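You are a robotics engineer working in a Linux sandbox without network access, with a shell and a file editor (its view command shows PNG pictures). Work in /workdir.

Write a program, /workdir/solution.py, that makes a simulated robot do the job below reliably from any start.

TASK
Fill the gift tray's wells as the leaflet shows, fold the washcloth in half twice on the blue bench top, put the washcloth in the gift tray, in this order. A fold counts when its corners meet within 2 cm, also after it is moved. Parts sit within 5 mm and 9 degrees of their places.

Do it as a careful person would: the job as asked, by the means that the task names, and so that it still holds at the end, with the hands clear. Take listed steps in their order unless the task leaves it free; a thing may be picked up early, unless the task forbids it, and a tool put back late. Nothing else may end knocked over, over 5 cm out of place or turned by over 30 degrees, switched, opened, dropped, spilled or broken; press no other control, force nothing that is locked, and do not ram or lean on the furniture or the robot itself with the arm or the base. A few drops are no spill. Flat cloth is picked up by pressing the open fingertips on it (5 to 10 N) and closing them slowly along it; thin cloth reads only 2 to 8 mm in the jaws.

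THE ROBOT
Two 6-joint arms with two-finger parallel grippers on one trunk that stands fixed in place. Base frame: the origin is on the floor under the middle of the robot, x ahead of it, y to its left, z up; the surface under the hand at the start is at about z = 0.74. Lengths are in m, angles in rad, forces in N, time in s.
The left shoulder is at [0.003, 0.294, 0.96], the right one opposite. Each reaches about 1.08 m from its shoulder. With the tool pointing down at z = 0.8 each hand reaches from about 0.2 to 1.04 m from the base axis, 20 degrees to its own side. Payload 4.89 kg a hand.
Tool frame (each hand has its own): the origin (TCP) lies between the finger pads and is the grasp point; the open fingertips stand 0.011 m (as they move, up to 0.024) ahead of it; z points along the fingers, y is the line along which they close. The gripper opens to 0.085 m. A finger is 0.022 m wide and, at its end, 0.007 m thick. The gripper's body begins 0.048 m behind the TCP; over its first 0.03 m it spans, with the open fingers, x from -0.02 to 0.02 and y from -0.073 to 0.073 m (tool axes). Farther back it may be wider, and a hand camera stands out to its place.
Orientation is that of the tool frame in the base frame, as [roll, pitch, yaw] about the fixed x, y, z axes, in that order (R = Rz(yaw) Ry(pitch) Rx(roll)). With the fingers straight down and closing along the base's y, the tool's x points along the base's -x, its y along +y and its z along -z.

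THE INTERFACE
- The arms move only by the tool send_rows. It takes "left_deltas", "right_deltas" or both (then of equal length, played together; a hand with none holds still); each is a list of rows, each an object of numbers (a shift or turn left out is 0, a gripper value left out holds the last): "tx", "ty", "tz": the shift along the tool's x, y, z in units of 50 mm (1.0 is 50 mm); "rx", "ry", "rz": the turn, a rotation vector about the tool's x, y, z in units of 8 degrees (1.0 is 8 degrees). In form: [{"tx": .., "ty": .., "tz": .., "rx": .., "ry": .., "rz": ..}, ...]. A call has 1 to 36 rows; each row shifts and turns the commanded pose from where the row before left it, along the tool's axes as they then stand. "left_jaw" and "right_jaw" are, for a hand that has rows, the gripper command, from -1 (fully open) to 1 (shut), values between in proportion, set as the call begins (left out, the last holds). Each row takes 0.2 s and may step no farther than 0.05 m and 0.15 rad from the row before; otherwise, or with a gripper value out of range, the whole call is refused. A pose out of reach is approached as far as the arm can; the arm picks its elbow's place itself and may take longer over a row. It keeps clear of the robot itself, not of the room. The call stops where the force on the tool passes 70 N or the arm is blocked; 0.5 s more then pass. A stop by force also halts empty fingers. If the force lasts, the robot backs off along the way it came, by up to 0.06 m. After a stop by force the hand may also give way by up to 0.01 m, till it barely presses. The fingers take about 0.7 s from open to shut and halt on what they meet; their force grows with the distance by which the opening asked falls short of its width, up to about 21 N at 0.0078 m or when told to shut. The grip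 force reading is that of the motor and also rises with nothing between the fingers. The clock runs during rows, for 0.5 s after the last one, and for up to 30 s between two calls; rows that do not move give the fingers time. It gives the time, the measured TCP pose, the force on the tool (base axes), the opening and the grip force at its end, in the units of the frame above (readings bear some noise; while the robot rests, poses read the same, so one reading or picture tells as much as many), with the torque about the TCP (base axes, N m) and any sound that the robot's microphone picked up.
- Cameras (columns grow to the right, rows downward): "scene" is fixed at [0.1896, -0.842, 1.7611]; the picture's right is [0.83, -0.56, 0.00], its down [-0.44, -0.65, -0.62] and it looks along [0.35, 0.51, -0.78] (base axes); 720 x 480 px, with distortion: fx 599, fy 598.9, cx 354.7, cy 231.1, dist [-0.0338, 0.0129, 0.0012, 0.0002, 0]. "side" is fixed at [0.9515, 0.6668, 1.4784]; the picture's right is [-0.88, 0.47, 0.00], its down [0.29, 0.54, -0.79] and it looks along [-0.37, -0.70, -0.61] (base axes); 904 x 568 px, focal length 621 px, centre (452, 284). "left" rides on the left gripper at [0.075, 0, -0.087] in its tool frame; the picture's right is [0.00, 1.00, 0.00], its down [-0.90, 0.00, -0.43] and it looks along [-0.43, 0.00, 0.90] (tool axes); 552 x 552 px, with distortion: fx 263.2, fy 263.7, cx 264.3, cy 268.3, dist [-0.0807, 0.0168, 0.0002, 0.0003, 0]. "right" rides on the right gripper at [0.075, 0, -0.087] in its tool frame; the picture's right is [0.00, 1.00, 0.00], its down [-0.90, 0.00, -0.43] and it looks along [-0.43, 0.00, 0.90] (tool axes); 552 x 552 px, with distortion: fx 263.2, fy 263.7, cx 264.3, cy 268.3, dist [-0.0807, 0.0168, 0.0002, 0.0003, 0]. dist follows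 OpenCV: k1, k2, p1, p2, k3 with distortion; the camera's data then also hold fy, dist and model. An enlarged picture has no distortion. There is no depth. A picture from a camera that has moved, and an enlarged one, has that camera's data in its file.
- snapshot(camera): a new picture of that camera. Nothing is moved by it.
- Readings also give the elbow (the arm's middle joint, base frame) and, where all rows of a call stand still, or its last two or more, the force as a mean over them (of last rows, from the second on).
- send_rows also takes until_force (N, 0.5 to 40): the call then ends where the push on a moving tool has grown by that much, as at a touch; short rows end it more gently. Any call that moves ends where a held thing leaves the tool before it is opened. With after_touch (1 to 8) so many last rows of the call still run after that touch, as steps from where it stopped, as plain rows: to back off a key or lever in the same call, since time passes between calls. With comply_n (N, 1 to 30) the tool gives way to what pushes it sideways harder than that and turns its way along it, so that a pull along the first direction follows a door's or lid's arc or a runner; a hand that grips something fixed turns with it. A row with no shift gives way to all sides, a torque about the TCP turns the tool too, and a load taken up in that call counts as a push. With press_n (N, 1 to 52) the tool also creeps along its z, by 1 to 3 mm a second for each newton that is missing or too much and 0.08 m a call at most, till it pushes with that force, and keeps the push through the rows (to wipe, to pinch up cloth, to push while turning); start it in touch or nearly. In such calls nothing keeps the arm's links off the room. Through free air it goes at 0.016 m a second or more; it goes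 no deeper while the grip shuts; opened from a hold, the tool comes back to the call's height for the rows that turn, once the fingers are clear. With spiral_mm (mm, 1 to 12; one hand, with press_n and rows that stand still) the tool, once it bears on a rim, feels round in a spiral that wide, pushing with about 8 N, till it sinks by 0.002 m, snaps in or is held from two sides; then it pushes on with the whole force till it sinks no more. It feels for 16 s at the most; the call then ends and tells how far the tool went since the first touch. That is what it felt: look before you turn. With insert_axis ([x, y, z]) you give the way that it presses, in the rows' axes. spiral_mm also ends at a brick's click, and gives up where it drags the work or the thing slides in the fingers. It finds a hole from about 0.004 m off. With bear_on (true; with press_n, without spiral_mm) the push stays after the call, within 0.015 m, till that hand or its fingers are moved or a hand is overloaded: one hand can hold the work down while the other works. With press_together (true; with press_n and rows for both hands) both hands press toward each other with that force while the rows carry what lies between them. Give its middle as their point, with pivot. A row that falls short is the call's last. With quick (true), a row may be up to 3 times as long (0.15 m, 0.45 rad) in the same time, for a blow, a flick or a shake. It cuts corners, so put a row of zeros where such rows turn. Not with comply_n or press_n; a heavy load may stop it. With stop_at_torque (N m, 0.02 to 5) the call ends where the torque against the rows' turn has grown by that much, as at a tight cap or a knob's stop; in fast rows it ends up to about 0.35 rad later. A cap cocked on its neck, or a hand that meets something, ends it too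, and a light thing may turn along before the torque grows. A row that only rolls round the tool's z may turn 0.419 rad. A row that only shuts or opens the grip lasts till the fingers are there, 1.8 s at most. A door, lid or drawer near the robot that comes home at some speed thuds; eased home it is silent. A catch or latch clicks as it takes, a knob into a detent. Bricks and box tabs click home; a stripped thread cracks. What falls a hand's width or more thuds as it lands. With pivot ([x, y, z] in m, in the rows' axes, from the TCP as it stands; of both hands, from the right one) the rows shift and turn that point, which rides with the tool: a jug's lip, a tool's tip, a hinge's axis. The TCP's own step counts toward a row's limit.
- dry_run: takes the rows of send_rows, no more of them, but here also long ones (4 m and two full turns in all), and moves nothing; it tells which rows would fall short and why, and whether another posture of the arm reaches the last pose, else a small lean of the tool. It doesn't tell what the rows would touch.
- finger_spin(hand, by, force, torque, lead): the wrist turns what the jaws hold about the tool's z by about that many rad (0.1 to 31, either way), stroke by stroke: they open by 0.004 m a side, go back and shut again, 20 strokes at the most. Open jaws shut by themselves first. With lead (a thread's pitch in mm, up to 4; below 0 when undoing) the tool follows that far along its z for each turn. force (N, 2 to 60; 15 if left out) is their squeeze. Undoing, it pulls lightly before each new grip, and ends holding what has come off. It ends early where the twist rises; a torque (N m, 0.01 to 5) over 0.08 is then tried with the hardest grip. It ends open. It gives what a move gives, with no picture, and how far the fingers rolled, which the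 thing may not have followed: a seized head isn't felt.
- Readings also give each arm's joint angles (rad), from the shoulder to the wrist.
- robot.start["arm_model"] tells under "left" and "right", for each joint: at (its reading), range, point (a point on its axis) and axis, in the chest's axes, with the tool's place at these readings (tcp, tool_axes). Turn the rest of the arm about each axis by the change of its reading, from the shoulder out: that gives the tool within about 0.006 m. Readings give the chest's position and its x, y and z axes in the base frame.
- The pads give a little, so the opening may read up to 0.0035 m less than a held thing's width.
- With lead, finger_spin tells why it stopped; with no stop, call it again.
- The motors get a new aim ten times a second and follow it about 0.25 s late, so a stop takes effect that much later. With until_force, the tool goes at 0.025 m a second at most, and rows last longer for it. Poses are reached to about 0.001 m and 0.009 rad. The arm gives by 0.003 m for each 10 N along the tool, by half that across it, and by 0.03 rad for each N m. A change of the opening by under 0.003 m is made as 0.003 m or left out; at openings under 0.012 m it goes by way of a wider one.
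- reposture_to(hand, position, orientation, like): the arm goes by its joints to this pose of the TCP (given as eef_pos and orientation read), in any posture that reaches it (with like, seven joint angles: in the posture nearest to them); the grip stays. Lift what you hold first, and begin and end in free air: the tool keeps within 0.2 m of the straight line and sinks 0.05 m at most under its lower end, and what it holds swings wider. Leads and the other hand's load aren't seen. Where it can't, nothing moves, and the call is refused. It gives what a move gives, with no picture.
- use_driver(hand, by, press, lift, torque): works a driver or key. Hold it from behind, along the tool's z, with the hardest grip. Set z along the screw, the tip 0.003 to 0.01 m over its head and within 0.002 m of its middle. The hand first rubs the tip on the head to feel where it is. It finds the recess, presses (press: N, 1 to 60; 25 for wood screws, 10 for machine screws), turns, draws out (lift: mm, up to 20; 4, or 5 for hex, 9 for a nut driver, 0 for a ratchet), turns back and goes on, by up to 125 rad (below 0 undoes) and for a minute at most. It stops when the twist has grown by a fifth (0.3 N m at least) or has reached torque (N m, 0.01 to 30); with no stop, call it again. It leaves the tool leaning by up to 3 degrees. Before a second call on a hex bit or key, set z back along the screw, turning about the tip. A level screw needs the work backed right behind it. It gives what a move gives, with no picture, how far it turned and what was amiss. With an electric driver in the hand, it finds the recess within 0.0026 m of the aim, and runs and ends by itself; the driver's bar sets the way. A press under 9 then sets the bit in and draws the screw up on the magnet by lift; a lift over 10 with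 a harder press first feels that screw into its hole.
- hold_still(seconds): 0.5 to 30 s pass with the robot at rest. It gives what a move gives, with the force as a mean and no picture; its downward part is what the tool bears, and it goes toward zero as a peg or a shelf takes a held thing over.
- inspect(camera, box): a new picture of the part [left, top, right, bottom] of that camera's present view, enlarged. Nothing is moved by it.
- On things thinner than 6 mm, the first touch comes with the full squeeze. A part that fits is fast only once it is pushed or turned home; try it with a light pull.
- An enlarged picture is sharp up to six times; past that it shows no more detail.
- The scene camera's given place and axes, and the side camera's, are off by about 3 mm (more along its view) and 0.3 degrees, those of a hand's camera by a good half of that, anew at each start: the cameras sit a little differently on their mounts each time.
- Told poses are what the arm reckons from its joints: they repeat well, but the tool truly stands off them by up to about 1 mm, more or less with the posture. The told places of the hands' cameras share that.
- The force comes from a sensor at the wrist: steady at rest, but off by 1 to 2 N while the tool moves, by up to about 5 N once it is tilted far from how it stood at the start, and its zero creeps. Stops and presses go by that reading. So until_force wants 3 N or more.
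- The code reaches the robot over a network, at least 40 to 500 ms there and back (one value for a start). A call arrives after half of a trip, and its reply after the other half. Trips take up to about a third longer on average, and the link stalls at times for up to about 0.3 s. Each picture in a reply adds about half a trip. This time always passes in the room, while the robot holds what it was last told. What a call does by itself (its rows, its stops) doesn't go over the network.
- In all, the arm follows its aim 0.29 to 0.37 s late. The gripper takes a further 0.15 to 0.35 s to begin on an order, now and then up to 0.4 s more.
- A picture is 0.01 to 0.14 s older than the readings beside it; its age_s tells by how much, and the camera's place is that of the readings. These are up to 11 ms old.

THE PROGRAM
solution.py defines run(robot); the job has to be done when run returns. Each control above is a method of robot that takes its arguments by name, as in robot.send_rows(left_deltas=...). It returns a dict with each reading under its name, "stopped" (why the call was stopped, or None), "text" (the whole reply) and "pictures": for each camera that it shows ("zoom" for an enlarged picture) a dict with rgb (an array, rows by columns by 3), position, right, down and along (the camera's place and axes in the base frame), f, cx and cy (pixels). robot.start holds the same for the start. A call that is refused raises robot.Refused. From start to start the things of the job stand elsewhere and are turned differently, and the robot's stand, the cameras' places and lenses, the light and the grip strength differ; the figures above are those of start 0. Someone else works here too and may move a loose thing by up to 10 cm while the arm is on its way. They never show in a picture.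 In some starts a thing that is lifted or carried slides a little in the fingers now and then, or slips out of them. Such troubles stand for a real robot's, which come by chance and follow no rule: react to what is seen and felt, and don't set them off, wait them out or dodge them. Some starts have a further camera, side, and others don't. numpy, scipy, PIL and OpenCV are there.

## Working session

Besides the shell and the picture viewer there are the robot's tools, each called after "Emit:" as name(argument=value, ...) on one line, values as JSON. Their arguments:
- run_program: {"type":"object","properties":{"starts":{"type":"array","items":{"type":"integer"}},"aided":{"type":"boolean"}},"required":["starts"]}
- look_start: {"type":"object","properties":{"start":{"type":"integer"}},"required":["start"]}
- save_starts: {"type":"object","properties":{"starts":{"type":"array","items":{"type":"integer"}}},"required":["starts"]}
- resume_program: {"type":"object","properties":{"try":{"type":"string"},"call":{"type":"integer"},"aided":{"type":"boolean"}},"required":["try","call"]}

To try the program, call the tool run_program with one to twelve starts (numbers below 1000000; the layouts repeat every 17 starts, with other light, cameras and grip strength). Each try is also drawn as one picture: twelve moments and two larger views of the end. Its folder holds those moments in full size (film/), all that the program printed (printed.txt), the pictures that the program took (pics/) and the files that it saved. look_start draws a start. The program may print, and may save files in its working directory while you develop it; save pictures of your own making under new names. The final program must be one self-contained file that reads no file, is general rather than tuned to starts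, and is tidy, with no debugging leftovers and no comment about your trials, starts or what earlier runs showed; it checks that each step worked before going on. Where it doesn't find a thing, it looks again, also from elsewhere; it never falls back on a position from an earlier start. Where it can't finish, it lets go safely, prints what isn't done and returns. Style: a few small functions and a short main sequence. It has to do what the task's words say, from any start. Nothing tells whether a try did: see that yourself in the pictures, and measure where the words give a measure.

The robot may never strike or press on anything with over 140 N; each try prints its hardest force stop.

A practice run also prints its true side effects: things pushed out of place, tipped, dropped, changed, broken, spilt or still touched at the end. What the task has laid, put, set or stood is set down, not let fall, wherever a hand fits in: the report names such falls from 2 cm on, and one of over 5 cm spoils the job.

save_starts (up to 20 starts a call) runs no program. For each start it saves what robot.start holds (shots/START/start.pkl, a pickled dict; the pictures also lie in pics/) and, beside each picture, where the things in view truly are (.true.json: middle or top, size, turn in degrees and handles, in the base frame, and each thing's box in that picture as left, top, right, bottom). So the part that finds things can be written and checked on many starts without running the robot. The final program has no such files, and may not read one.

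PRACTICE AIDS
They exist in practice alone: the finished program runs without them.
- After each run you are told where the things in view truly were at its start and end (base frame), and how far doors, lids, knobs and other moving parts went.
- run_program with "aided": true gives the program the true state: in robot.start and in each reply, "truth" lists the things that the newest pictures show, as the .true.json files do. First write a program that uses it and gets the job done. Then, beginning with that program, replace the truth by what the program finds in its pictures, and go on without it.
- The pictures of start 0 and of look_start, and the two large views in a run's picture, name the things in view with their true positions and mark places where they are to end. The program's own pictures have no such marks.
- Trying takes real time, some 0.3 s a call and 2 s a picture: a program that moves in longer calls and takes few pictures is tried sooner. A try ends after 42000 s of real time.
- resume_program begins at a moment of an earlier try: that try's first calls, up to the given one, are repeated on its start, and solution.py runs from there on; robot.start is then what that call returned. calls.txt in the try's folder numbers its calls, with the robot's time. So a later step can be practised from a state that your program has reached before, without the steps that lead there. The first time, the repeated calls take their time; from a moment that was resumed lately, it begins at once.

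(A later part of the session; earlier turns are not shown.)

Emit:
run_program(starts=[3009,3010,3011,3012,3013,3014,3015,3016,3017,3018,3019,3020])

```text
start 3009: the program ran to its end; ended at 609 s after 314 calls; force stops 0; side effects: none; picture: runs/028_start3009/film.png
truly, at the start (base frame, m): gift tray middle [0.673, -0.572, 0.756], turned 25.0 degrees; shampoo miniature middle [0.632, 0.351, 0.784], turned -135.0 degrees; cologne miniature middle [0.771, 0.072, 0.756], turned -7.0 degrees; lotion miniature middle [0.497, 0.083, 0.784], turned -68.0 degrees; bath salt jar middle [0.648, 0.069, 0.766], turned 149.0 degrees; face cream jar middle [0.722, 0.238, 0.766], turned -10.0 degrees; body scrub jar middle [0.675, 0.134, 0.766], turned 168.0 degrees; washcloth middle [0.643, -0.131, 0.743], its own corners [[0.495, -0.004, 0.743], [0.516, -0.278, 0.743], [0.793, -0.258, 0.743], [0.772, 0.018, 0.744]], 100% lying open; blue bench top top [0.73, -0.15, 0.74], turned 90.0 degrees; gift tray top [0.699, -0.628, 0.745], turned 25.0 degrees; leaflet middle [0.938, -0.033, 0.873], turned -92.0 degrees
truly, at the end (base frame, m): gift tray middle [0.673, -0.572, 0.756], turned 25.0 degrees; shampoo miniature middle [0.569, -0.485, 0.789], turned 25.0 degrees; cologne miniature middle [0.622, -0.462, 0.789], turned 24.0 degrees; lotion miniature middle [0.677, -0.436, 0.789], turned 24.0 degrees; bath salt jar middle [0.594, -0.541, 0.771], turned 22.0 degrees; face cream jar middle [0.647, -0.516, 0.771], turned 25.0 degrees; body scrub jar middle [0.703, -0.49, 0.771], turned 22.0 degrees; washcloth middle [0.706, -0.624, 0.757], its own corners [[0.626, -0.591, 0.77], [0.619, -0.596, 0.748], [0.619, -0.595, 0.755], [0.613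, -0.595, 0.762]], 26% lying open; blue bench top top [0.73, -0.15, 0.74], turned 90.0 degrees; gift tray top [0.699, -0.628, 0.745], turned 25.0 degrees

start 3010: the program ran to its end; ended at 539 s after 260 calls; force stops 0; side effects: none; picture: runs/028_start3010/film.png
truly, at the start (base frame, m): gift tray middle [0.781, -0.505, 0.756], turned -100.0 degrees; shampoo miniature middle [0.709, 0.178, 0.784], turned 104.0 degrees; cologne miniature middle [0.691, 0.349, 0.784], turned -42.0 degrees; lotion miniature middle [0.584, 0.061, 0.784], turned -156.0 degrees; bath salt jar middle [0.656, 0.1, 0.766], turned -91.0 degrees; face cream jar middle [0.537, 0.153, 0.766], turned -90.0 degrees; body scrub jar middle [0.904, 0.226, 0.766], turned 43.0 degrees; washcloth middle [0.711, -0.12, 0.743], its own corners [[0.546, -0.014, 0.743], [0.604, -0.283, 0.743], [0.876, -0.227, 0.743], [0.819, 0.045, 0.744]], 100% lying open; blue bench top top [0.83, -0.15, 0.74], turned 90.0 degrees; gift tray top [0.719, -0.493, 0.745], turned -100.0 degrees
truly, at the end (base frame, m): gift tray middle [0.781, -0.505, 0.756], turned -100.0 degrees; shampoo miniature middle [0.91, -0.468, 0.789], turned -98.0 degrees; cologne miniature middle [0.901, -0.526, 0.789], turned -97.0 degrees; lotion miniature middle [0.89, -0.585, 0.789], turned -100.0 degrees; bath salt jar middle [0.853, -0.456, 0.771], turned -101.0 degrees; face cream jar middle [0.842, -0.515, 0.771], turned -101.0 degrees; body scrub jar middle [0.832, -0.576, 0.771], turned -96.0 degrees; washcloth middle [0.719, -0.492, 0.757], its own corners [[0.646, -0.535, 0.77], [0.644, -0.545, 0.748], [0.643, -0.545, 0.757], [0.641, -0.549, 0.763]], 26% lying open; blue bench top top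 [0.83, -0.15, 0.74], turned 90.0 degrees; gift tray top [0.719, -0.493, 0.745], turned -100.0 degrees

start 3011: the program ran to its end; ended at 609 s after 300 calls; force stops 0; side effects: none; picture: runs/028_start3011/film.png
truly, at the start (base frame, m): gift tray middle [0.779, -0.476, 0.756], turned 66.0 degrees; shampoo miniature middle [0.955, 0.213, 0.784], turned 68.0 degrees; cologne miniature middle [0.854, 0.271, 0.784], turned -150.0 degrees; lotion miniature middle [0.699, 0.348, 0.784], turned -135.0 degrees; bath salt jar middle [0.549, 0.31, 0.766], turned 131.0 degrees; face cream jar middle [0.774, 0.167, 0.766], turned 0.0 degrees; body scrub jar middle [0.627, 0.412, 0.766], turned -1.0 degrees; washcloth middle [0.773, -0.045, 0.743], its own corners [[0.606, 0.055, 0.743], [0.673, -0.212, 0.743], [0.943, -0.145, 0.743], [0.876, 0.124, 0.744]], 100% lying open; blue bench top top [0.83, -0.05, 0.74], turned 90.0 degrees; gift tray top [0.836, -0.501, 0.745], turned 66.0 degrees
truly, at the end (base frame, m): gift tray middle [0.779, -0.476, 0.756], turned 66.0 degrees; shampoo miniature middle [0.643, -0.481, 0.789], turned 65.0 degrees; cologne miniature middle [0.667, -0.427, 0.789], turned 65.0 degrees; lotion miniature middle [0.692, -0.371, 0.789], turned 66.0 degrees; bath salt jar middle [0.699, -0.504, 0.771], turned 68.0 degrees; face cream jar middle [0.723, -0.45, 0.771], turned 68.0 degrees; body scrub jar middle [0.748, -0.395, 0.771], turned 67.0 degrees; washcloth middle [0.834, -0.493, 0.759], its own corners [[0.754, -0.519, 0.769], [0.751, -0.525, 0.748], [0.751, -0.527, 0.756], [0.749, -0.527, 0.763]], 25% lying open; blue bench top top [0.83, -0.05, 0.74], turned 90.0 degrees; gift tray top [0.836,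 -0.501, 0.745], turned 66.0 degrees

start 3012: the program ran to its end; ended at 519 s after 233 calls; force stops 0; side effects: none; picture: runs/028_start3012/film.png
truly, at the start (base frame, m): gift tray middle [0.762, -0.425, 0.756], turned 42.0 degrees; shampoo miniature middle [0.946, 0.25, 0.784], turned 91.0 degrees; cologne miniature middle [0.695, 0.367, 0.784], turned -143.0 degrees; lotion miniature middle [0.68, 0.201, 0.784], turned 59.0 degrees; bath salt jar middle [0.616, 0.421, 0.766], turned 10.0 degrees; face cream jar middle [0.741, 0.29, 0.766], turned -21.0 degrees; body scrub jar middle [0.883, 0.452, 0.766], turned 89.0 degrees; washcloth middle [0.746, 0.0, 0.743], its own corners [[0.593, 0.12, 0.743], [0.626, -0.153, 0.743], [0.901, -0.121, 0.743], [0.869, 0.155, 0.744]], 100% lying open; blue bench top top [0.88, 0.0, 0.74], turned 90.0 degrees; gift tray top [0.804, -0.471, 0.745], turned 42.0 degrees
truly, at the end (base frame, m): gift tray middle [0.759, -0.425, 0.756], turned 41.0 degrees; shampoo miniature middle [0.635, -0.371, 0.789], turned 43.0 degrees; cologne miniature middle [0.68, -0.332, 0.789], turned 42.0 degrees; lotion miniature middle [0.726, -0.292, 0.789], turned 39.0 degrees; bath salt jar middle [0.672, -0.416, 0.771], turned 42.0 degrees; face cream jar middle [0.718, -0.378, 0.771], turned 41.0 degrees; body scrub jar middle [0.941, 0.463, 0.759], turned 100.0 degrees; washcloth middle [0.746, 0.0, 0.743], its own corners [[0.593, 0.12, 0.743], [0.626, -0.153, 0.743], [0.901, -0.121, 0.743], [0.869, 0.155, 0.744]], 100% lying open; blue bench top top [0.88, 0.0, 0.74], turned 90.0 degrees; gift tray top [0.799, -0.472, 0.745], turned 41.0 degrees
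Stopped: can't get at the red part. Not done: fill the wells, fold the washcloth twice, put it in the tray.

start 3013: the program ran to its end; ended at 693 s after 362 calls; force stops 0; side effects: none; picture: runs/028_start3013/film.png
truly, at the start (base frame, m): gift tray middle [0.746, -0.436, 0.756], turned -83.0 degrees; shampoo miniature middle [0.529, 0.299, 0.784], turned -137.0 degrees; cologne miniature middle [0.714, 0.324, 0.784], turned 45.0 degrees; lotion miniature middle [0.57, 0.429, 0.784], turned -84.0 degrees; bath salt jar middle [0.608, 0.308, 0.766], turned -20.0 degrees; face cream jar middle [0.708, 0.516, 0.766], turned -34.0 degrees; body scrub jar middle [0.58, 0.492, 0.766], turned -85.0 degrees; washcloth middle [0.697, 0.028, 0.743], its own corners [[0.564, 0.17, 0.743], [0.554, -0.105, 0.743], [0.831, -0.116, 0.743], [0.843, 0.161, 0.744]], 100% lying open; blue bench top top [0.83, 0.05, 0.74], turned 90.0 degrees; gift tray top [0.684, -0.443, 0.745], turned -83.0 degrees
truly, at the end (base frame, m): gift tray middle [0.747, -0.436, 0.756], turned -84.0 degrees; shampoo miniature middle [0.862, -0.362, 0.789], turned -80.0 degrees; cologne miniature middle [0.87, -0.422, 0.789], turned -84.0 degrees; lotion miniature middle [0.875, -0.481, 0.789], turned -83.0 degrees; bath salt jar middle [0.803, -0.37, 0.771], turned -80.0 degrees; face cream jar middle [0.81, -0.428, 0.771], turned 96.0 degrees; body scrub jar middle [0.816, -0.488, 0.771], turned -85.0 degrees; washcloth middle [0.682, -0.439, 0.757], its own corners [[0.628, -0.506, 0.771], [0.627, -0.514, 0.748], [0.629, -0.518, 0.757], [0.626, -0.518, 0.763]], 26% lying open; blue bench top top [0.83, 0.05, 0.74], turned 90.0 degrees; gift tray top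 [0.685, -0.443, 0.745], turned -84.0 degrees

start 3014: the program ran to its end; ended at 601 s after 321 calls; force stops 0; side effects: none; picture: runs/028_start3014/film.png
truly, at the start (base frame, m): gift tray middle [0.721, -0.317, 0.756], turned 160.0 degrees; shampoo miniature middle [0.721, 0.446, 0.784], turned -158.0 degrees; cologne miniature middle [0.555, 0.502, 0.784], turned 98.0 degrees; lotion miniature middle [0.519, 0.376, 0.784], turned 71.0 degrees; bath salt jar middle [0.761, 0.519, 0.766], turned 39.0 degrees; face cream jar middle [0.777, 0.374, 0.766], turned -28.0 degrees; body scrub jar middle [0.668, 0.298, 0.766], turned -84.0 degrees; washcloth middle [0.731, 0.076, 0.743], its own corners [[0.584, 0.203, 0.743], [0.603, -0.071, 0.743], [0.88, -0.053, 0.743], [0.862, 0.224, 0.744]], 100% lying open; blue bench top top [0.83, 0.05, 0.74], turned 90.0 degrees; gift tray top [0.742, -0.258, 0.745], turned 160.0 degrees
truly, at the end (base frame, m): gift tray middle [0.721, -0.317, 0.756], turned 160.0 degrees; shampoo miniature middle [0.737, -0.452, 0.789], turned 164.0 degrees; cologne miniature middle [0.681, -0.432, 0.789], turned 160.0 degrees; lotion miniature middle [0.625, -0.412, 0.789], turned 160.0 degrees; bath salt jar middle [0.757, -0.396, 0.771], turned 161.0 degrees; face cream jar middle [0.701, -0.377, 0.771], turned 161.0 degrees; body scrub jar middle [0.645, -0.355, 0.771], turned 160.0 degrees; washcloth middle [0.738, -0.268, 0.757], its own corners [[0.777, -0.342, 0.769], [0.786, -0.347, 0.748], [0.789, -0.348, 0.757], [0.789, -0.348, 0.763]], 25% lying open; blue bench top top [0.83, 0.05, 0.74], turned 90.0 degrees; gift tray top [0.742, -0.258, 0.745], turned 160.0 degrees

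start 3015: the program ran to its end; ended at 860 s after 394 calls; force stops 0; side effects: none; picture: runs/028_start3015/film.png
truly, at the start (base frame, m): gift tray middle [0.799, -0.458, 0.756], turned 30.0 degrees; shampoo miniature middle [0.809, 0.125, 0.784], turned -178.0 degrees; cologne miniature middle [0.814, 0.287, 0.784], turned 95.0 degrees; lotion miniature middle [0.911, 0.268, 0.784], turned -105.0 degrees; bath salt jar middle [0.822, 0.43, 0.766], turned -20.0 degrees; face cream jar middle [0.831, 0.227, 0.766], turned 171.0 degrees; body scrub jar middle [0.643, 0.106, 0.766], turned 123.0 degrees; washcloth middle [0.81, -0.07, 0.743], its own corners [[0.646, 0.035, 0.743], [0.704, -0.234, 0.743], [0.976, -0.177, 0.743], [0.919, 0.095, 0.744]], 100% lying open; blue bench top top [0.93, -0.1, 0.74], turned 90.0 degrees; gift tray top [0.831, -0.512, 0.745], turned 30.0 degrees
truly, at the end (base frame, m): gift tray middle [0.798, -0.458, 0.756], turned 30.0 degrees; shampoo miniature middle [0.684, -0.381, 0.789], turned 30.0 degrees; cologne miniature middle [0.738, -0.351, 0.789], turned 30.0 degrees; lotion miniature middle [0.79, -0.322, 0.789], turned 30.0 degrees; bath salt jar middle [0.716, -0.434, 0.771], turned 30.0 degrees; face cream jar middle [0.767, -0.404, 0.771], turned 29.0 degrees; body scrub jar middle [0.82, -0.375, 0.771], turned 31.0 degrees; washcloth middle [0.831, -0.522, 0.758], its own corners [[0.908, -0.551, 0.769], [0.919, -0.542, 0.748], [0.919, -0.542, 0.757], [0.918, -0.547, 0.763]], 25% lying open; blue bench top top [0.93, -0.1, 0.74], turned 90.0 degrees; gift tray top [0.829, -0.512, 0.745], turned 30.0 degrees

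start 3016: the program ran to its end; ended at 678 s after 326 calls; force stops 0; side effects: none; picture: runs/028_start3016/film.png
truly, at the start (base frame, m): gift tray middle [0.835, -0.302, 0.756], turned 77.0 degrees; shampoo miniature middle [0.804, 0.331, 0.784], turned -96.0 degrees; cologne miniature middle [0.844, 0.239, 0.784], turned -106.0 degrees; lotion miniature middle [0.661, 0.296, 0.784], turned -179.0 degrees; bath salt jar middle [0.688, 0.369, 0.766], turned -107.0 degrees; face cream jar middle [0.723, 0.512, 0.766], turned -85.0 degrees; body scrub jar middle [0.694, 0.439, 0.766], turned 29.0 degrees; washcloth middle [0.825, 0.083, 0.743], its own corners [[0.668, 0.199, 0.743], [0.71, -0.073, 0.743], [0.984, -0.032, 0.743], [0.942, 0.242, 0.744]], 100% lying open; blue bench top top [0.93, 0.0, 0.74], turned 90.0 degrees; gift tray top [0.896, -0.316, 0.745], turned 77.0 degrees
truly, at the end (base frame, m): gift tray middle [0.831, -0.3, 0.756], turned 78.0 degrees; shampoo miniature middle [0.698, -0.333, 0.789], turned 77.0 degrees; cologne miniature middle [0.712, -0.275, 0.789], turned 77.0 degrees; lotion miniature middle [0.725, -0.215, 0.789], turned 81.0 degrees; bath salt jar middle [0.757, -0.345, 0.771], turned 80.0 degrees; face cream jar middle [0.77, -0.286, 0.771], turned 77.0 degrees; body scrub jar middle [0.783, -0.226, 0.771], turned 75.0 degrees; washcloth middle [0.889, -0.312, 0.758], its own corners [[0.816, -0.354, 0.768], [0.814, -0.361, 0.748], [0.816, -0.366, 0.756], [0.813, -0.368, 0.763]], 25% lying open; blue bench top top [0.93, 0.0, 0.74], turned 90.0 degrees; gift tray top [0.892, -0.313, 0.745], turned 78.0 degrees

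start 3017: the program ran to its end; ended at 712 s after 342 calls; force stops 0; side effects: none; picture: runs/028_start3017/film.png
truly, at the start (base frame, m): gift tray middle [0.706, -0.44, 0.756], turned -43.0 degrees; shampoo miniature middle [0.738, 0.401, 0.784], turned 89.0 degrees; cologne miniature middle [0.535, 0.064, 0.784], turned 117.0 degrees; lotion miniature middle [0.666, 0.13, 0.784], turned -119.0 degrees; bath salt jar middle [0.575, 0.144, 0.766], turned -24.0 degrees; face cream jar middle [0.71, 0.213, 0.766], turned 80.0 degrees; body scrub jar middle [0.568, 0.243, 0.766], turned -158.0 degrees; washcloth middle [0.711, -0.096, 0.743], its own corners [[0.534, -0.012, 0.743], [0.626, -0.271, 0.743], [0.888, -0.181, 0.743], [0.797, 0.082, 0.744]], 100% lying open; blue bench top top [0.83, -0.1, 0.74], turned 90.0 degrees; gift tray top [0.664, -0.485, 0.745], turned -43.0 degrees
truly, at the end (base frame, m): gift tray middle [0.706, -0.439, 0.756], turned -43.0 degrees; shampoo miniature middle [0.746, -0.309, 0.789], turned -44.0 degrees; cologne miniature middle [0.79, -0.349, 0.789], turned -43.0 degrees; lotion miniature middle [0.833, -0.39, 0.789], turned -44.0 degrees; bath salt jar middle [0.705, -0.352, 0.771], turned -42.0 degrees; face cream jar middle [0.749, -0.394, 0.771], turned -40.0 degrees; body scrub jar middle [0.792, -0.434, 0.771], turned -43.0 degrees; washcloth middle [0.654, -0.486, 0.759], its own corners [[0.656, -0.571, 0.77], [0.651, -0.578, 0.748], [0.658, -0.576, 0.754], [0.665, -0.578, 0.76]], 26% lying open; blue bench top top [0.83, -0.1, 0.74], turned 90.0 degrees; gift tray top [0.664, -0.485, 0.745], turned -43.0 degrees

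start 3018: the program ran to its end; ended at 703 s after 306 calls; force stops 0; side effects: none; picture: runs/028_start3018/film.png
truly, at the start (base frame, m): gift tray middle [0.777, -0.426, 0.756], turned 157.0 degrees; shampoo miniature middle [0.754, 0.16, 0.784], turned -80.0 degrees; cologne miniature middle [0.655, 0.146, 0.784], turned -110.0 degrees; lotion miniature middle [0.75, 0.28, 0.784], turned 57.0 degrees; bath salt jar middle [0.828, 0.28, 0.766], turned -17.0 degrees; face cream jar middle [0.631, 0.215, 0.766], turned 175.0 degrees; body scrub jar middle [0.573, 0.426, 0.766], turned 56.0 degrees; washcloth middle [0.71, -0.02, 0.743], its own corners [[0.546, 0.085, 0.743], [0.604, -0.184, 0.743], [0.876, -0.127, 0.743], [0.819, 0.145, 0.744]], 100% lying open; blue bench top top [0.83, -0.05, 0.74], turned 90.0 degrees; gift tray top [0.802, -0.368, 0.745], turned 157.0 degrees
truly, at the end (base frame, m): gift tray middle [0.779, -0.429, 0.756], turned 156.0 degrees; shampoo miniature middle [0.785, -0.565, 0.789], turned 154.0 degrees; cologne miniature middle [0.731, -0.54, 0.789], turned 156.0 degrees; lotion miniature middle [0.676, -0.516, 0.789], turned 157.0 degrees; bath salt jar middle [0.809, -0.51, 0.771], turned 158.0 degrees; face cream jar middle [0.756, -0.485, 0.771], turned 156.0 degrees; body scrub jar middle [0.699, -0.461, 0.771], turned 155.0 degrees; washcloth middle [0.801, -0.376, 0.757], its own corners [[0.828, -0.454, 0.77], [0.839, -0.46, 0.748], [0.838, -0.46, 0.756], [0.841, -0.462, 0.763]], 26% lying open; blue bench top top [0.83, -0.05, 0.74], turned 90.0 degrees; gift tray top [0.804, -0.371, 0.745], turned 156.0 degrees

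start 3019: the program ran to its end; ended at 611 s after 306 calls; force stops 0; side effects: none; picture: runs/028_start3019/film.png
truly, at the start (base frame, m): gift tray middle [0.587, -0.38, 0.756], turned -8.0 degrees; shampoo miniature middle [0.877, 0.333, 0.784], turned -30.0 degrees; cologne miniature middle [0.728, 0.356, 0.784], turned -122.0 degrees; lotion miniature middle [0.518, 0.384, 0.784], turned 87.0 degrees; bath salt jar middle [0.816, 0.424, 0.766], turned -155.0 degrees; face cream jar middle [0.683, 0.494, 0.766], turned 22.0 degrees; body scrub jar middle [0.673, 0.246, 0.766], turned -43.0 degrees; washcloth middle [0.598, -0.007, 0.743], its own corners [[0.433, 0.096, 0.743], [0.495, -0.172, 0.743], [0.766, -0.111, 0.743], [0.704, 0.16, 0.744]], 100% lying open; blue bench top top [0.73, 0.0, 0.74], turned 90.0 degrees; gift tray top [0.578, -0.442, 0.745], turned -8.0 degrees; leaflet middle [0.883, 0.017, 0.873], turned -89.0 degrees
truly, at the end (base frame, m): gift tray middle [0.587, -0.38, 0.756], turned -8.0 degrees; shampoo miniature middle [0.544, -0.251, 0.789], turned -7.0 degrees; cologne miniature middle [0.604, -0.26, 0.789], turned -7.0 degrees; lotion miniature middle [0.663, -0.268, 0.789], turned -8.0 degrees; bath salt jar middle [0.535, -0.312, 0.771], turned -7.0 degrees; face cream jar middle [0.594, -0.319, 0.771], turned -9.0 degrees; body scrub jar middle [0.654, -0.327, 0.771], turned -7.0 degrees; washcloth middle [0.587, -0.442, 0.757], its own corners [[0.536, -0.371, 0.771], [0.53, -0.371, 0.748], [0.525, -0.37, 0.757], [0.525, -0.367, 0.763]], 26% lying open; blue bench top top [0.73, 0.0, 0.74], turned 90.0 degrees; gift tray top [0.578, -0.442, 0.745], turned -8.0 degrees

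start 3020: the program ran to its end; ended at 663 s after 314 calls; force stops 0; side effects: none; picture: runs/028_start3020/film.png
truly, at the start (base frame, m): gift tray middle [0.814, -0.359, 0.756], turned -53.0 degrees; shampoo miniature middle [0.696, 0.26, 0.784], turned -87.0 degrees; cologne miniature middle [0.802, 0.494, 0.784], turned 107.0 degrees; lotion miniature middle [0.642, 0.313, 0.784], turned 68.0 degrees; bath salt jar middle [0.851, 0.314, 0.766], turned -19.0 degrees; face cream jar middle [0.774, 0.28, 0.766], turned 162.0 degrees; body scrub jar middle [0.886, 0.389, 0.766], turned 17.0 degrees; washcloth middle [0.713, 0.058, 0.743], its own corners [[0.559, 0.177, 0.743], [0.593, -0.096, 0.743], [0.869, -0.063, 0.743], [0.836, 0.213, 0.744]], 100% lying open; blue bench top top [0.88, 0.05, 0.74], turned 90.0 degrees; gift tray top [0.765, -0.397, 0.745], turned -53.0 degrees
truly, at the end (base frame, m): gift tray middle [0.816, -0.356, 0.756], turned -53.0 degrees; shampoo miniature middle [0.878, -0.234, 0.789], turned -53.0 degrees; cologne miniature middle [0.914, -0.282, 0.789], turned -53.0 degrees; lotion miniature middle [0.951, -0.332, 0.789], turned -53.0 degrees; bath salt jar middle [0.831, -0.272, 0.771], turned -52.0 degrees; face cream jar middle [0.866, -0.32, 0.771], turned -54.0 degrees; body scrub jar middle [0.902, -0.369, 0.771], turned -51.0 degrees; washcloth middle [0.764, -0.395, 0.76], its own corners [[0.749, -0.476, 0.768], [0.755, -0.485, 0.748], [0.754, -0.485, 0.756], [0.756, -0.487, 0.763]], 25% lying open; blue bench top top [0.88, 0.05, 0.74], turned 90.0 degrees; gift tray top [0.766, -0.394, 0.745], turned -53.0 degrees
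```

```bash
cd /workdir && sed -n 330,700p solution.py
```

```text
        for z, heading in product(levels(spots.mean(0)), ([], [length], [length + np.pi])):
            def part(values):
                return Part(colour, values[:2], z, *values[2:], lying=bool(heading))

            values, misfit = fit_outline(view, blob, part, [*spots.mean(0), *heading])
            misfit *= 1.3 if heading else 1
            if misfit < 0.003:
                fits.append((misfit + 0.004 * np.linalg.norm(view.place[:2] - spots.mean(0)), part(values)))
    return min(fits, key=lambda fit: fit[0], default=[None])[-1]


def shows(view, part):
    """Whether much of this part's place has its colour."""
    points = part.points()
    return view.sample(view.mask(part.colour), (points[:, None] + points) / 2).mean() > 0.3


def read_label(view, part):
    """The way a standing part's label faces, and whether one of its edges is in view to make that sure."""
    facing = angle_of(view.place[:2] - part.xy)
    angles = np.radians(np.arange(-54, 55))
    ring = part.xy + part.kind.rings[1][0] * toward(facing + angles).T
    heights = [BARE_HEIGHT, *(part.kind.label_height + np.array([-0.002, 0, 0.002]))]
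    tint = view.sample(view.tint, np.array([np.column_stack([ring, np.full(len(ring), part.z + z)]) for z in heights]))
    pale = (np.linalg.norm(tint[1:] - PAPER, axis=2) < np.linalg.norm(tint[1:] - tint[0], axis=2)).mean(0)
    choices = np.radians(np.arange(-180, 180))
    errors = abs((abs(wrap(angles - choices[:, None])) < LABEL_SPAN) - pale).mean(1)
    best = angle_of(toward(choices[errors < errors.min() + 0.003]).sum(1))
    return facing + best, 0.75 < abs(best) < 1.9 and errors.min() < 0.1


# ---------------------------------------------------------------- the tray and its leaflet

FLOOR, INSERT, RIM = 0.745, 0.767, 0.772
TRAY_CORNERS = np.array([[1, 1], [-1, 1], [-1, -1], [1, -1]]) * [0.095, 0.16]
COMPARTMENT = (0, -0.062)
# x, y and radius of each well: the bottles' row, then the jars'.
WELLS = [(0.05935 * column, y, radius) for y, radius in ((0.1215, 0.0166), (0.0622, 0.0196)) for column in (-1, 0, 1)]


@dataclass
class Tray:
    """Its y axis points from the compartment to the wells."""
    xy: np.ndarray
    yaw: float

    def at(self, spots, z=None):
        xy = self.xy + turned(spots, self.yaw)
        return xy if z is None else np.concatenate([xy, np.full((*xy.shape[:-1], 1), z)], -1)

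    def outside(self, xy):
        """How far points lie beyond the outline."""
        return (abs(turned(xy - self.xy, -self.yaw)) - TRAY_CORNERS[0]).max(-1)

    def points(self):
        edge = np.linspace(TRAY_CORNERS, np.roll(TRAY_CORNERS, 1, 0), 24).reshape(-1, 2)
        return np.vstack([self.at(edge, BENCH), self.at(edge, RIM)])

    def seated(self, colour, well):
        """The part as it is to stand in this well, with its label toward the compartment."""
        return Part(colour, self.at(well[:2]), FLOOR, self.yaw - np.pi / 2)


def find_tray(view):
    fits = []
    for blob in view.blobs(view.mask("tray")):
        middle, sides, degrees = cv2.minAreaRect(view.hit(blob, INSERT).astype(np.float32))
        if 0.16 < min(sides) < 0.25 and 0.27 < max(sides) < 0.38:
            guess = np.array([*middle, np.radians(degrees + 90 * (sides[0] > sides[1]))])
            fits.append(fit_outline(view, blob, lambda v: Tray(v[:2], v[2]), guess))
    values, misfit = min(fits, key=lambda fit: fit[1], default=(None, np.inf))
    if misfit > 0.005:
        return None
    end = np.mgrid[-0.08:0.08:17j, 0.05:0.14:10j].T
    ends = [Tray(values[:2], values[2] + turn) for turn in (0, np.pi)]
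    return max(ends, key=lambda tray: view.sample(view.mask("wood"), tray.at(-end, FLOOR)).mean())


def rim_pixels(view, tray, well, reach):
    """Where the picture turns brighter fastest on the way out of this well."""
    radii = well[2] + np.arange(-reach, reach, 0.0002)
    points = tray.at(well[:2] + radii[:, None, None] * FAN.T, INSERT)
    profile = cv2.GaussianBlur(view.sample(view.rgb[..., 1], points), (1, 0), 0, sigmaY=2.5)
    return view.pixels(points[np.gradient(profile, axis=0).argmax(0), np.arange(32)])


def rim_errors(view, tray, well, pixels):
    return np.linalg.norm(view.hit(pixels, INSERT) - tray.at(well[:2]), axis=1) - well[2]


def fit_wells(views, tray, wells, mount=None):
    """Refine the tray's place by the rims of its wells; with mount, that of the camera as well."""
    start = np.array([*tray.xy, tray.yaw, *([] if mount is None else mount)])
    spread = np.array([0.01, 0.01, 0.02] + [0.002] * 3 + [0.004] * 3)[:len(start)]
    values = start
    for reach in (0.011, 0.005, 0.002):
        rims = [(view, well, rim_pixels(view, tray, well, reach)) for view in views for well in wells]

        def errors(values):
            for view in views if mount is not None else []:
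                view.remount(values[3:])
            found = [rim_errors(view, Tray(values[:2], values[2]), well, pixels) for view, well, pixels in rims]
            return np.concatenate([*found, 0.0005 * (values - start) / spread])

        fit = least_squares(errors, values, loss="soft_l1", f_scale=reach / 8, x_scale=spread)
        values = fit.x
        tray = Tray(values[:2], values[2])
    return tray, values[3:], np.median(abs(fit.fun))


def read_top_view(view):
    """The well of each colour, from the two rows of dots in the leaflet's view from above."""
    dots = [[blob.mean(0) @ [1, -1j] for blob in view.blobs(view.mask(colour), most=8)] for colour in KINDS]
    if not all(dots):
        return None
    sixes = np.array(np.meshgrid(*dots)).reshape(6, -1).T.reshape(-1, 2, 3)
    rows = sixes.mean(2, keepdims=True)
    columns = (sixes - rows) / (rows[:, :1] - rows[:, 1:] + 1e-9) * 1j
    errors = abs(np.sort(columns) - [-1, 0, 1]).max((1, 2))
    if errors.min() > 0.15:
        return None
    numbers = np.round(columns[errors.argmin()].real).astype(int) + [[1], [4]]
    return {colour: WELLS[number] for colour, number in zip(KINDS, numbers.ravel())}


# ---------------------------------------------------------------- the washcloth

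@dataclass
class Cloth:
    """The outline; u runs away from the robot and v to its left."""
    xy: np.ndarray
    yaw: float
    half: np.ndarray

    def at(self, u, v):
        return self.xy + turned((u, v), self.yaw)

    def outside(self, xy):
        """How far points lie beyond the outline."""
        return (abs(turned(xy - self.xy, -self.yaw)) - self.half).max(-1)


def find_cloth(view, z=BENCH + 0.004):
    patches = cv2.findContours(view.mask("cloth"), cv2.RETR_EXTERNAL, cv2.CHAIN_APPROX_NONE)[0]
    if not patches:
        return None
    outline = view.hit(max(patches, key=cv2.contourArea)[:, 0], z)
    middle, _, degrees = cv2.minAreaRect(outline.astype(np.float32))
    yaw = wrap(np.radians(degrees), np.pi / 2)
    fit = least_squares(lambda v: Cloth(v[:2], v[2], v[3:]).outside(outline),
                        [*middle, yaw, *np.ptp(turned(outline, -yaw), axis=0) / 2], loss="soft_l1", f_scale=0.002)
    if min(fit.x[3:]) < 0.04 or np.mean(abs(fit.fun)) > 0.006:
        return None
    return Cloth(fit.x[:2], fit.x[2], fit.x[3:])


# ---------------------------------------------------------------- looking round

LOOKOUTS = [{"left": pose((x, 0.27 + y), 1.2, 0, (0.2, 0)), "right": pose((x, -0.38 + y), 1.2, 0, (0.2, 0))}
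            for x, y in ((0.6, 0), (0.5, 0.15), (0.66, -0.15))]
CELL = 0.005
GRID = np.mgrid[0.35:1.1:CELL, -0.6:0.6:CELL].T


@dataclass
class Scene:
    tray: Tray
    cloth: Cloth
    front: float                # how near the bench's edge comes
    leaflet: np.ndarray         # points on it
    parts: dict

    def levels(self, xy):
        if self.tray.outside(xy) < 0.01:
            return [BENCH, FLOOR, INSERT]
        return [BENCH + 0.006 * (self.cloth.outside(xy) < 0)]

    def obstacles(self, but=None):
        parts = [part.points() for part in self.parts.values() if part.colour != but]
        return np.vstack([self.tray.points(), self.leaflet, *parts])


def on_grid(views, colour):
    """For each view, at which points of the grid this colour shows."""
    ground = np.dstack([GRID, np.full(GRID.shape[:2], BENCH)])
    return np.array([view.sample(view.mask(colour), ground) > 0.5 for view in views])


def leaflet_points(views, tray):
    """The leaflet is the pale patch at the back that both hands see; it leans away from its foot."""
    pale = on_grid(views, "tray").all(0) & (GRID[..., 0] > 0.7) & (tray.outside(GRID) > 0.03)
    pale = cv2.morphologyEx(pale.astype(np.uint8), cv2.MORPH_OPEN, np.ones((9, 9)))
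    heights = BENCH + 1.4 * CELL * pale.cumsum(1)
    return np.dstack([GRID, heights])[::3, ::2][pale[::3, ::2] > 0]


def survey(rig, seated):
    """Look over the bench, from further places while something is missing; strikes from seated what isn't."""
    views = []
    for places in LOOKOUTS:
        rig.move({hand: [at] for hand, at in places.items()}, gap=OPEN)
        views += [rig.look(hand) for hand in SIDE]
        tray, cloth = (next(filter(None, map(find, views[::-1])), None) for find in (find_tray, find_cloth))
        if not (tray and cloth):
            continue
        front = GRID[0, on_grid(views, "bench").any(0).sum(0) > 40, 0].min()
        scene = Scene(tray, cloth, front, leaflet_points(views[:2], tray), {})
        for colour in KINDS:
            part = colour in seated and tray.seated(colour, seated[colour])
            if not (part and any(shows(view, part) for view in views)):
                seated.pop(colour, None)
                part = find_part(views, colour, scene.levels)
            if part:
                scene.parts[colour] = part
        if len(scene.parts) == len(KINDS):
            break
    if not (tray and cloth):
        raise Trouble("can't find the " + ("washcloth" if tray else "tray"))
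    return scene


def read_leaflet(rig):
    for x, y in ((0.72, -0.12), (0.72, 0.08), (0.66, -0.3), (0.6, -0.1)):
        rig.approach("right", pose((x, y), 1.1, 0, (0.6, 0)))
        for ahead in (0.2, 0.08):
            wells = read_top_view(rig.zoom("right", np.array([x + ahead, y + 0.03, 0.83]), 0.32))
            if wells:
                return wells
    raise Trouble("can't read the leaflet")


def calibrate(rig):
    """Learn how the right camera sits on its mount, from the wells as seen from three sides."""
    for _ in range(3):
        tray, views = survey(rig, {}).tray, []
        middle = tray.at(np.mean(WELLS, 0)[:2])
        for swing in (-np.pi / 2, 0, np.pi / 2):
            yaw = outward("right", middle) + swing
            rig.approach("right", pose(middle + 0.03 * toward(yaw), CARRY, yaw))
            views.append(rig.look("right"))
        _, mount, misfit = fit_wells(views, tray, WELLS, np.zeros(6))
        if misfit < 0.0005:
            rig.mount["right"] = mount
            return
    raise Trouble("can't make out the tray's wells")


# ---------------------------------------------------------------- planning a carry

HOVER, CARRY = 0.88, 0.915      # heights at which the hand clears the bottles, empty and laden
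SLACK = 0.016                   # by which the fingers open wider than a part
TURNS = np.radians(np.arange(0, 360, 10))


def clearance(at, gap, obstacles):
    """How near the gripper comes to these points: its fingers, their links, its body, its camera."""
    x, y, z = ((obstacles - at[:3]) @ axes(at)).T
    boxes = [(-0.011, 0.011, gap / 2 + 0.012, TIP), (-0.018, 0.018, gap / 2 + 0.03, -0.024),
             (-0.02, 0.02, 0.073, -0.048), (-0.055, 0.095, 0.05, -0.075)]
    return min(np.linalg.norm(np.maximum([np.maximum(back - x, x - front), abs(y) - side, z - end], 0), axis=0).min()
               for back, front, side, end in boxes)


def merit(hand, at, gap, obstacles):
    """Below zero for a pose that can't be taken; best with room all round, upright and facing outward."""
    turn, lean = twist(hand, at), np.hypot(*at[4:])
    if spare_reach(hand, at) < 0 or turn > WRIST_RANGE - 0.15 or lean > 1:
        return -np.inf
    room = min(clearance(at, gap, obstacles), 0.014) - 0.002
    return room * (1 - 0.1 * turn) / (1 + 3 * lean)


def grasps(part):
    if not part.lying:
        return [pose(part.xy, part.z + part.kind.grip_height, yaw, tilt * toward(yaw))
                for yaw, tilt in product(TURNS, (0, 0.15, 0.3, 0.5))]
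    along, across = toward(part.yaw), toward(part.yaw + np.pi / 2)
    tilts = [(-0.9, 0), (-0.75, 0), *product((-0.4, 0, 0.4), (-0.25, 0, 0.25))]
    return [tip_pose(part.xy + 0.012 * roll * across, part.z + 0.004 + 0.011 * abs(tilt) + 0.03 * abs(roll),
                     part.yaw + np.pi * (tilt > 0), tilt * along + roll * across) for tilt, roll in tilts]


def carried(at, part, goal):
    """Where the hand that holds the part at this pose has to be for the part to be at its goal."""
    (middle, turn), (new_middle, new_turn) = part.frame(), goal.frame()
    motion = new_turn @ turn.T
    return pose_with(new_middle + motion @ (at[:3] - middle), motion @ axes(at))


def plan_carry(hands, part, goals, scene):
    """The hand, grasp and goal that leave the most room at both ends, if there are any."""
    obstacles, gap = scene.obstacles(part.colour), part.kind.width + SLACK
    takes = [(merit(hand, at, gap, obstacles), hand, at) for hand in hands for at in grasps(part)]
    takes = sorted((take for take in takes if take[0] > 0), key=lambda take: -take[0])[:800 // len(goals)]
    plans = [(first, merit(hand, carried(at, part, goal), gap - SLACK / 2, obstacles), (hand, at, goal))
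             for (first, hand, at), goal in product(takes, goals)]
    return max((plan for plan in plans if plan[1] > 0), key=lambda plan: plan[0] * plan[1], default=[None])[-1]


def free_spots(part, scene):
    """Places on the bare bench that both hands reach, away from its edge and from other things; the best first."""
    obstacles = scene.obstacles(part.colour)[:, :2]

    def ease(xy):
        reach = min(spare_reach(hand, pose(xy, HOVER, 0)) for hand in SIDE)
        room = min(np.linalg.norm(obstacles - xy, axis=1).min(), scene.tray.outside(xy))
        return min(2 * (scene.cloth.outside(xy) - 0.028), room - 0.045, 3 * reach, (xy[0] - scene.front - 0.03) / 3)

    spots = []
    for xy in sorted(GRID[::2, ::2].reshape(-1, 2), key=ease, reverse=True):
        if len(spots) == 8 or spots and ease(xy) < 0:
            return spots
        if all(np.linalg.norm(xy - spot) > 0.04 for spot in spots):
            spots.append(xy)


def plan_relay(part, scene):
    """To stand the part on a free spot or, failing that, to lay it down so that it can be stood up."""
    def stand_up(part, spot):
        return plan_carry(SIDE, part, [Part(part.colour, spot, BENCH, yaw) for yaw in TURNS[::2]], scene)

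    def lay_down(goal):
        return stand_up(goal, goal.xy) and plan_carry(SIDE, part, [goal], scene)

    spots = free_spots(part, scene)
    lying = [Part(part.colour, spot, BENCH, yaw, True) for spot in spots for yaw in TURNS[::3] if part.lying]
    plan = next(filter(None, chain((stand_up(part, spot) for spot in spots), map(lay_down, lying))), None)
    if not plan:
        raise Trouble(f"can't get at the {part.colour} part")
    return plan


# ---------------------------------------------------------------- filling the wells

def look_closely(rig, hand, part, levels, yaw):
    rig.approach(hand, pose(part.xy - 0.03 * toward(yaw), HOVER + part.z - BENCH, yaw))
    view = rig.zoom(hand, part.frame()[0], 0.13)
    return find_part([view], part.colour, levels), view


def find_label(rig, part, levels, label=None):
    """The part anew with the way its label faces, or None if it doesn't stand there; and whether that is sure."""
    ahead = outward("right", part.xy)
    for _ in range(4):
        yaws = [ahead] if label is None else [label + np.pi - 1.1, label + np.pi + 1.1]
        part, view = look_closely(rig, "right", part, levels, min(yaws, key=lambda yaw: abs(wrap(yaw - ahead))))
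        if not part or part.lying:
            return None, False
        label, sure = read_label(view, part)
        if sure:
            break
    return replace(part, yaw=label), sure


def holds(rig, hand, part):
    return abs(rig.gap(hand) - part.kind.width + 0.001) < 0.004


def grasp(rig, hand, part, at):
    above = raised(at, HOVER + part.z - BENCH)
    rig.approach(hand, above, gap=part.kind.width + SLACK)
    rig.go(hand, above)
    if not rig.go(hand, at, until_force=6):
        rig.grip([hand], 0, still=3)
    if not holds(rig, hand, part):
        rig.grip([hand], part.kind.width + SLACK)
    return holds(rig, hand, part)


def take(rig, hand, part, at):
    grasp(rig, hand, part, at)
```

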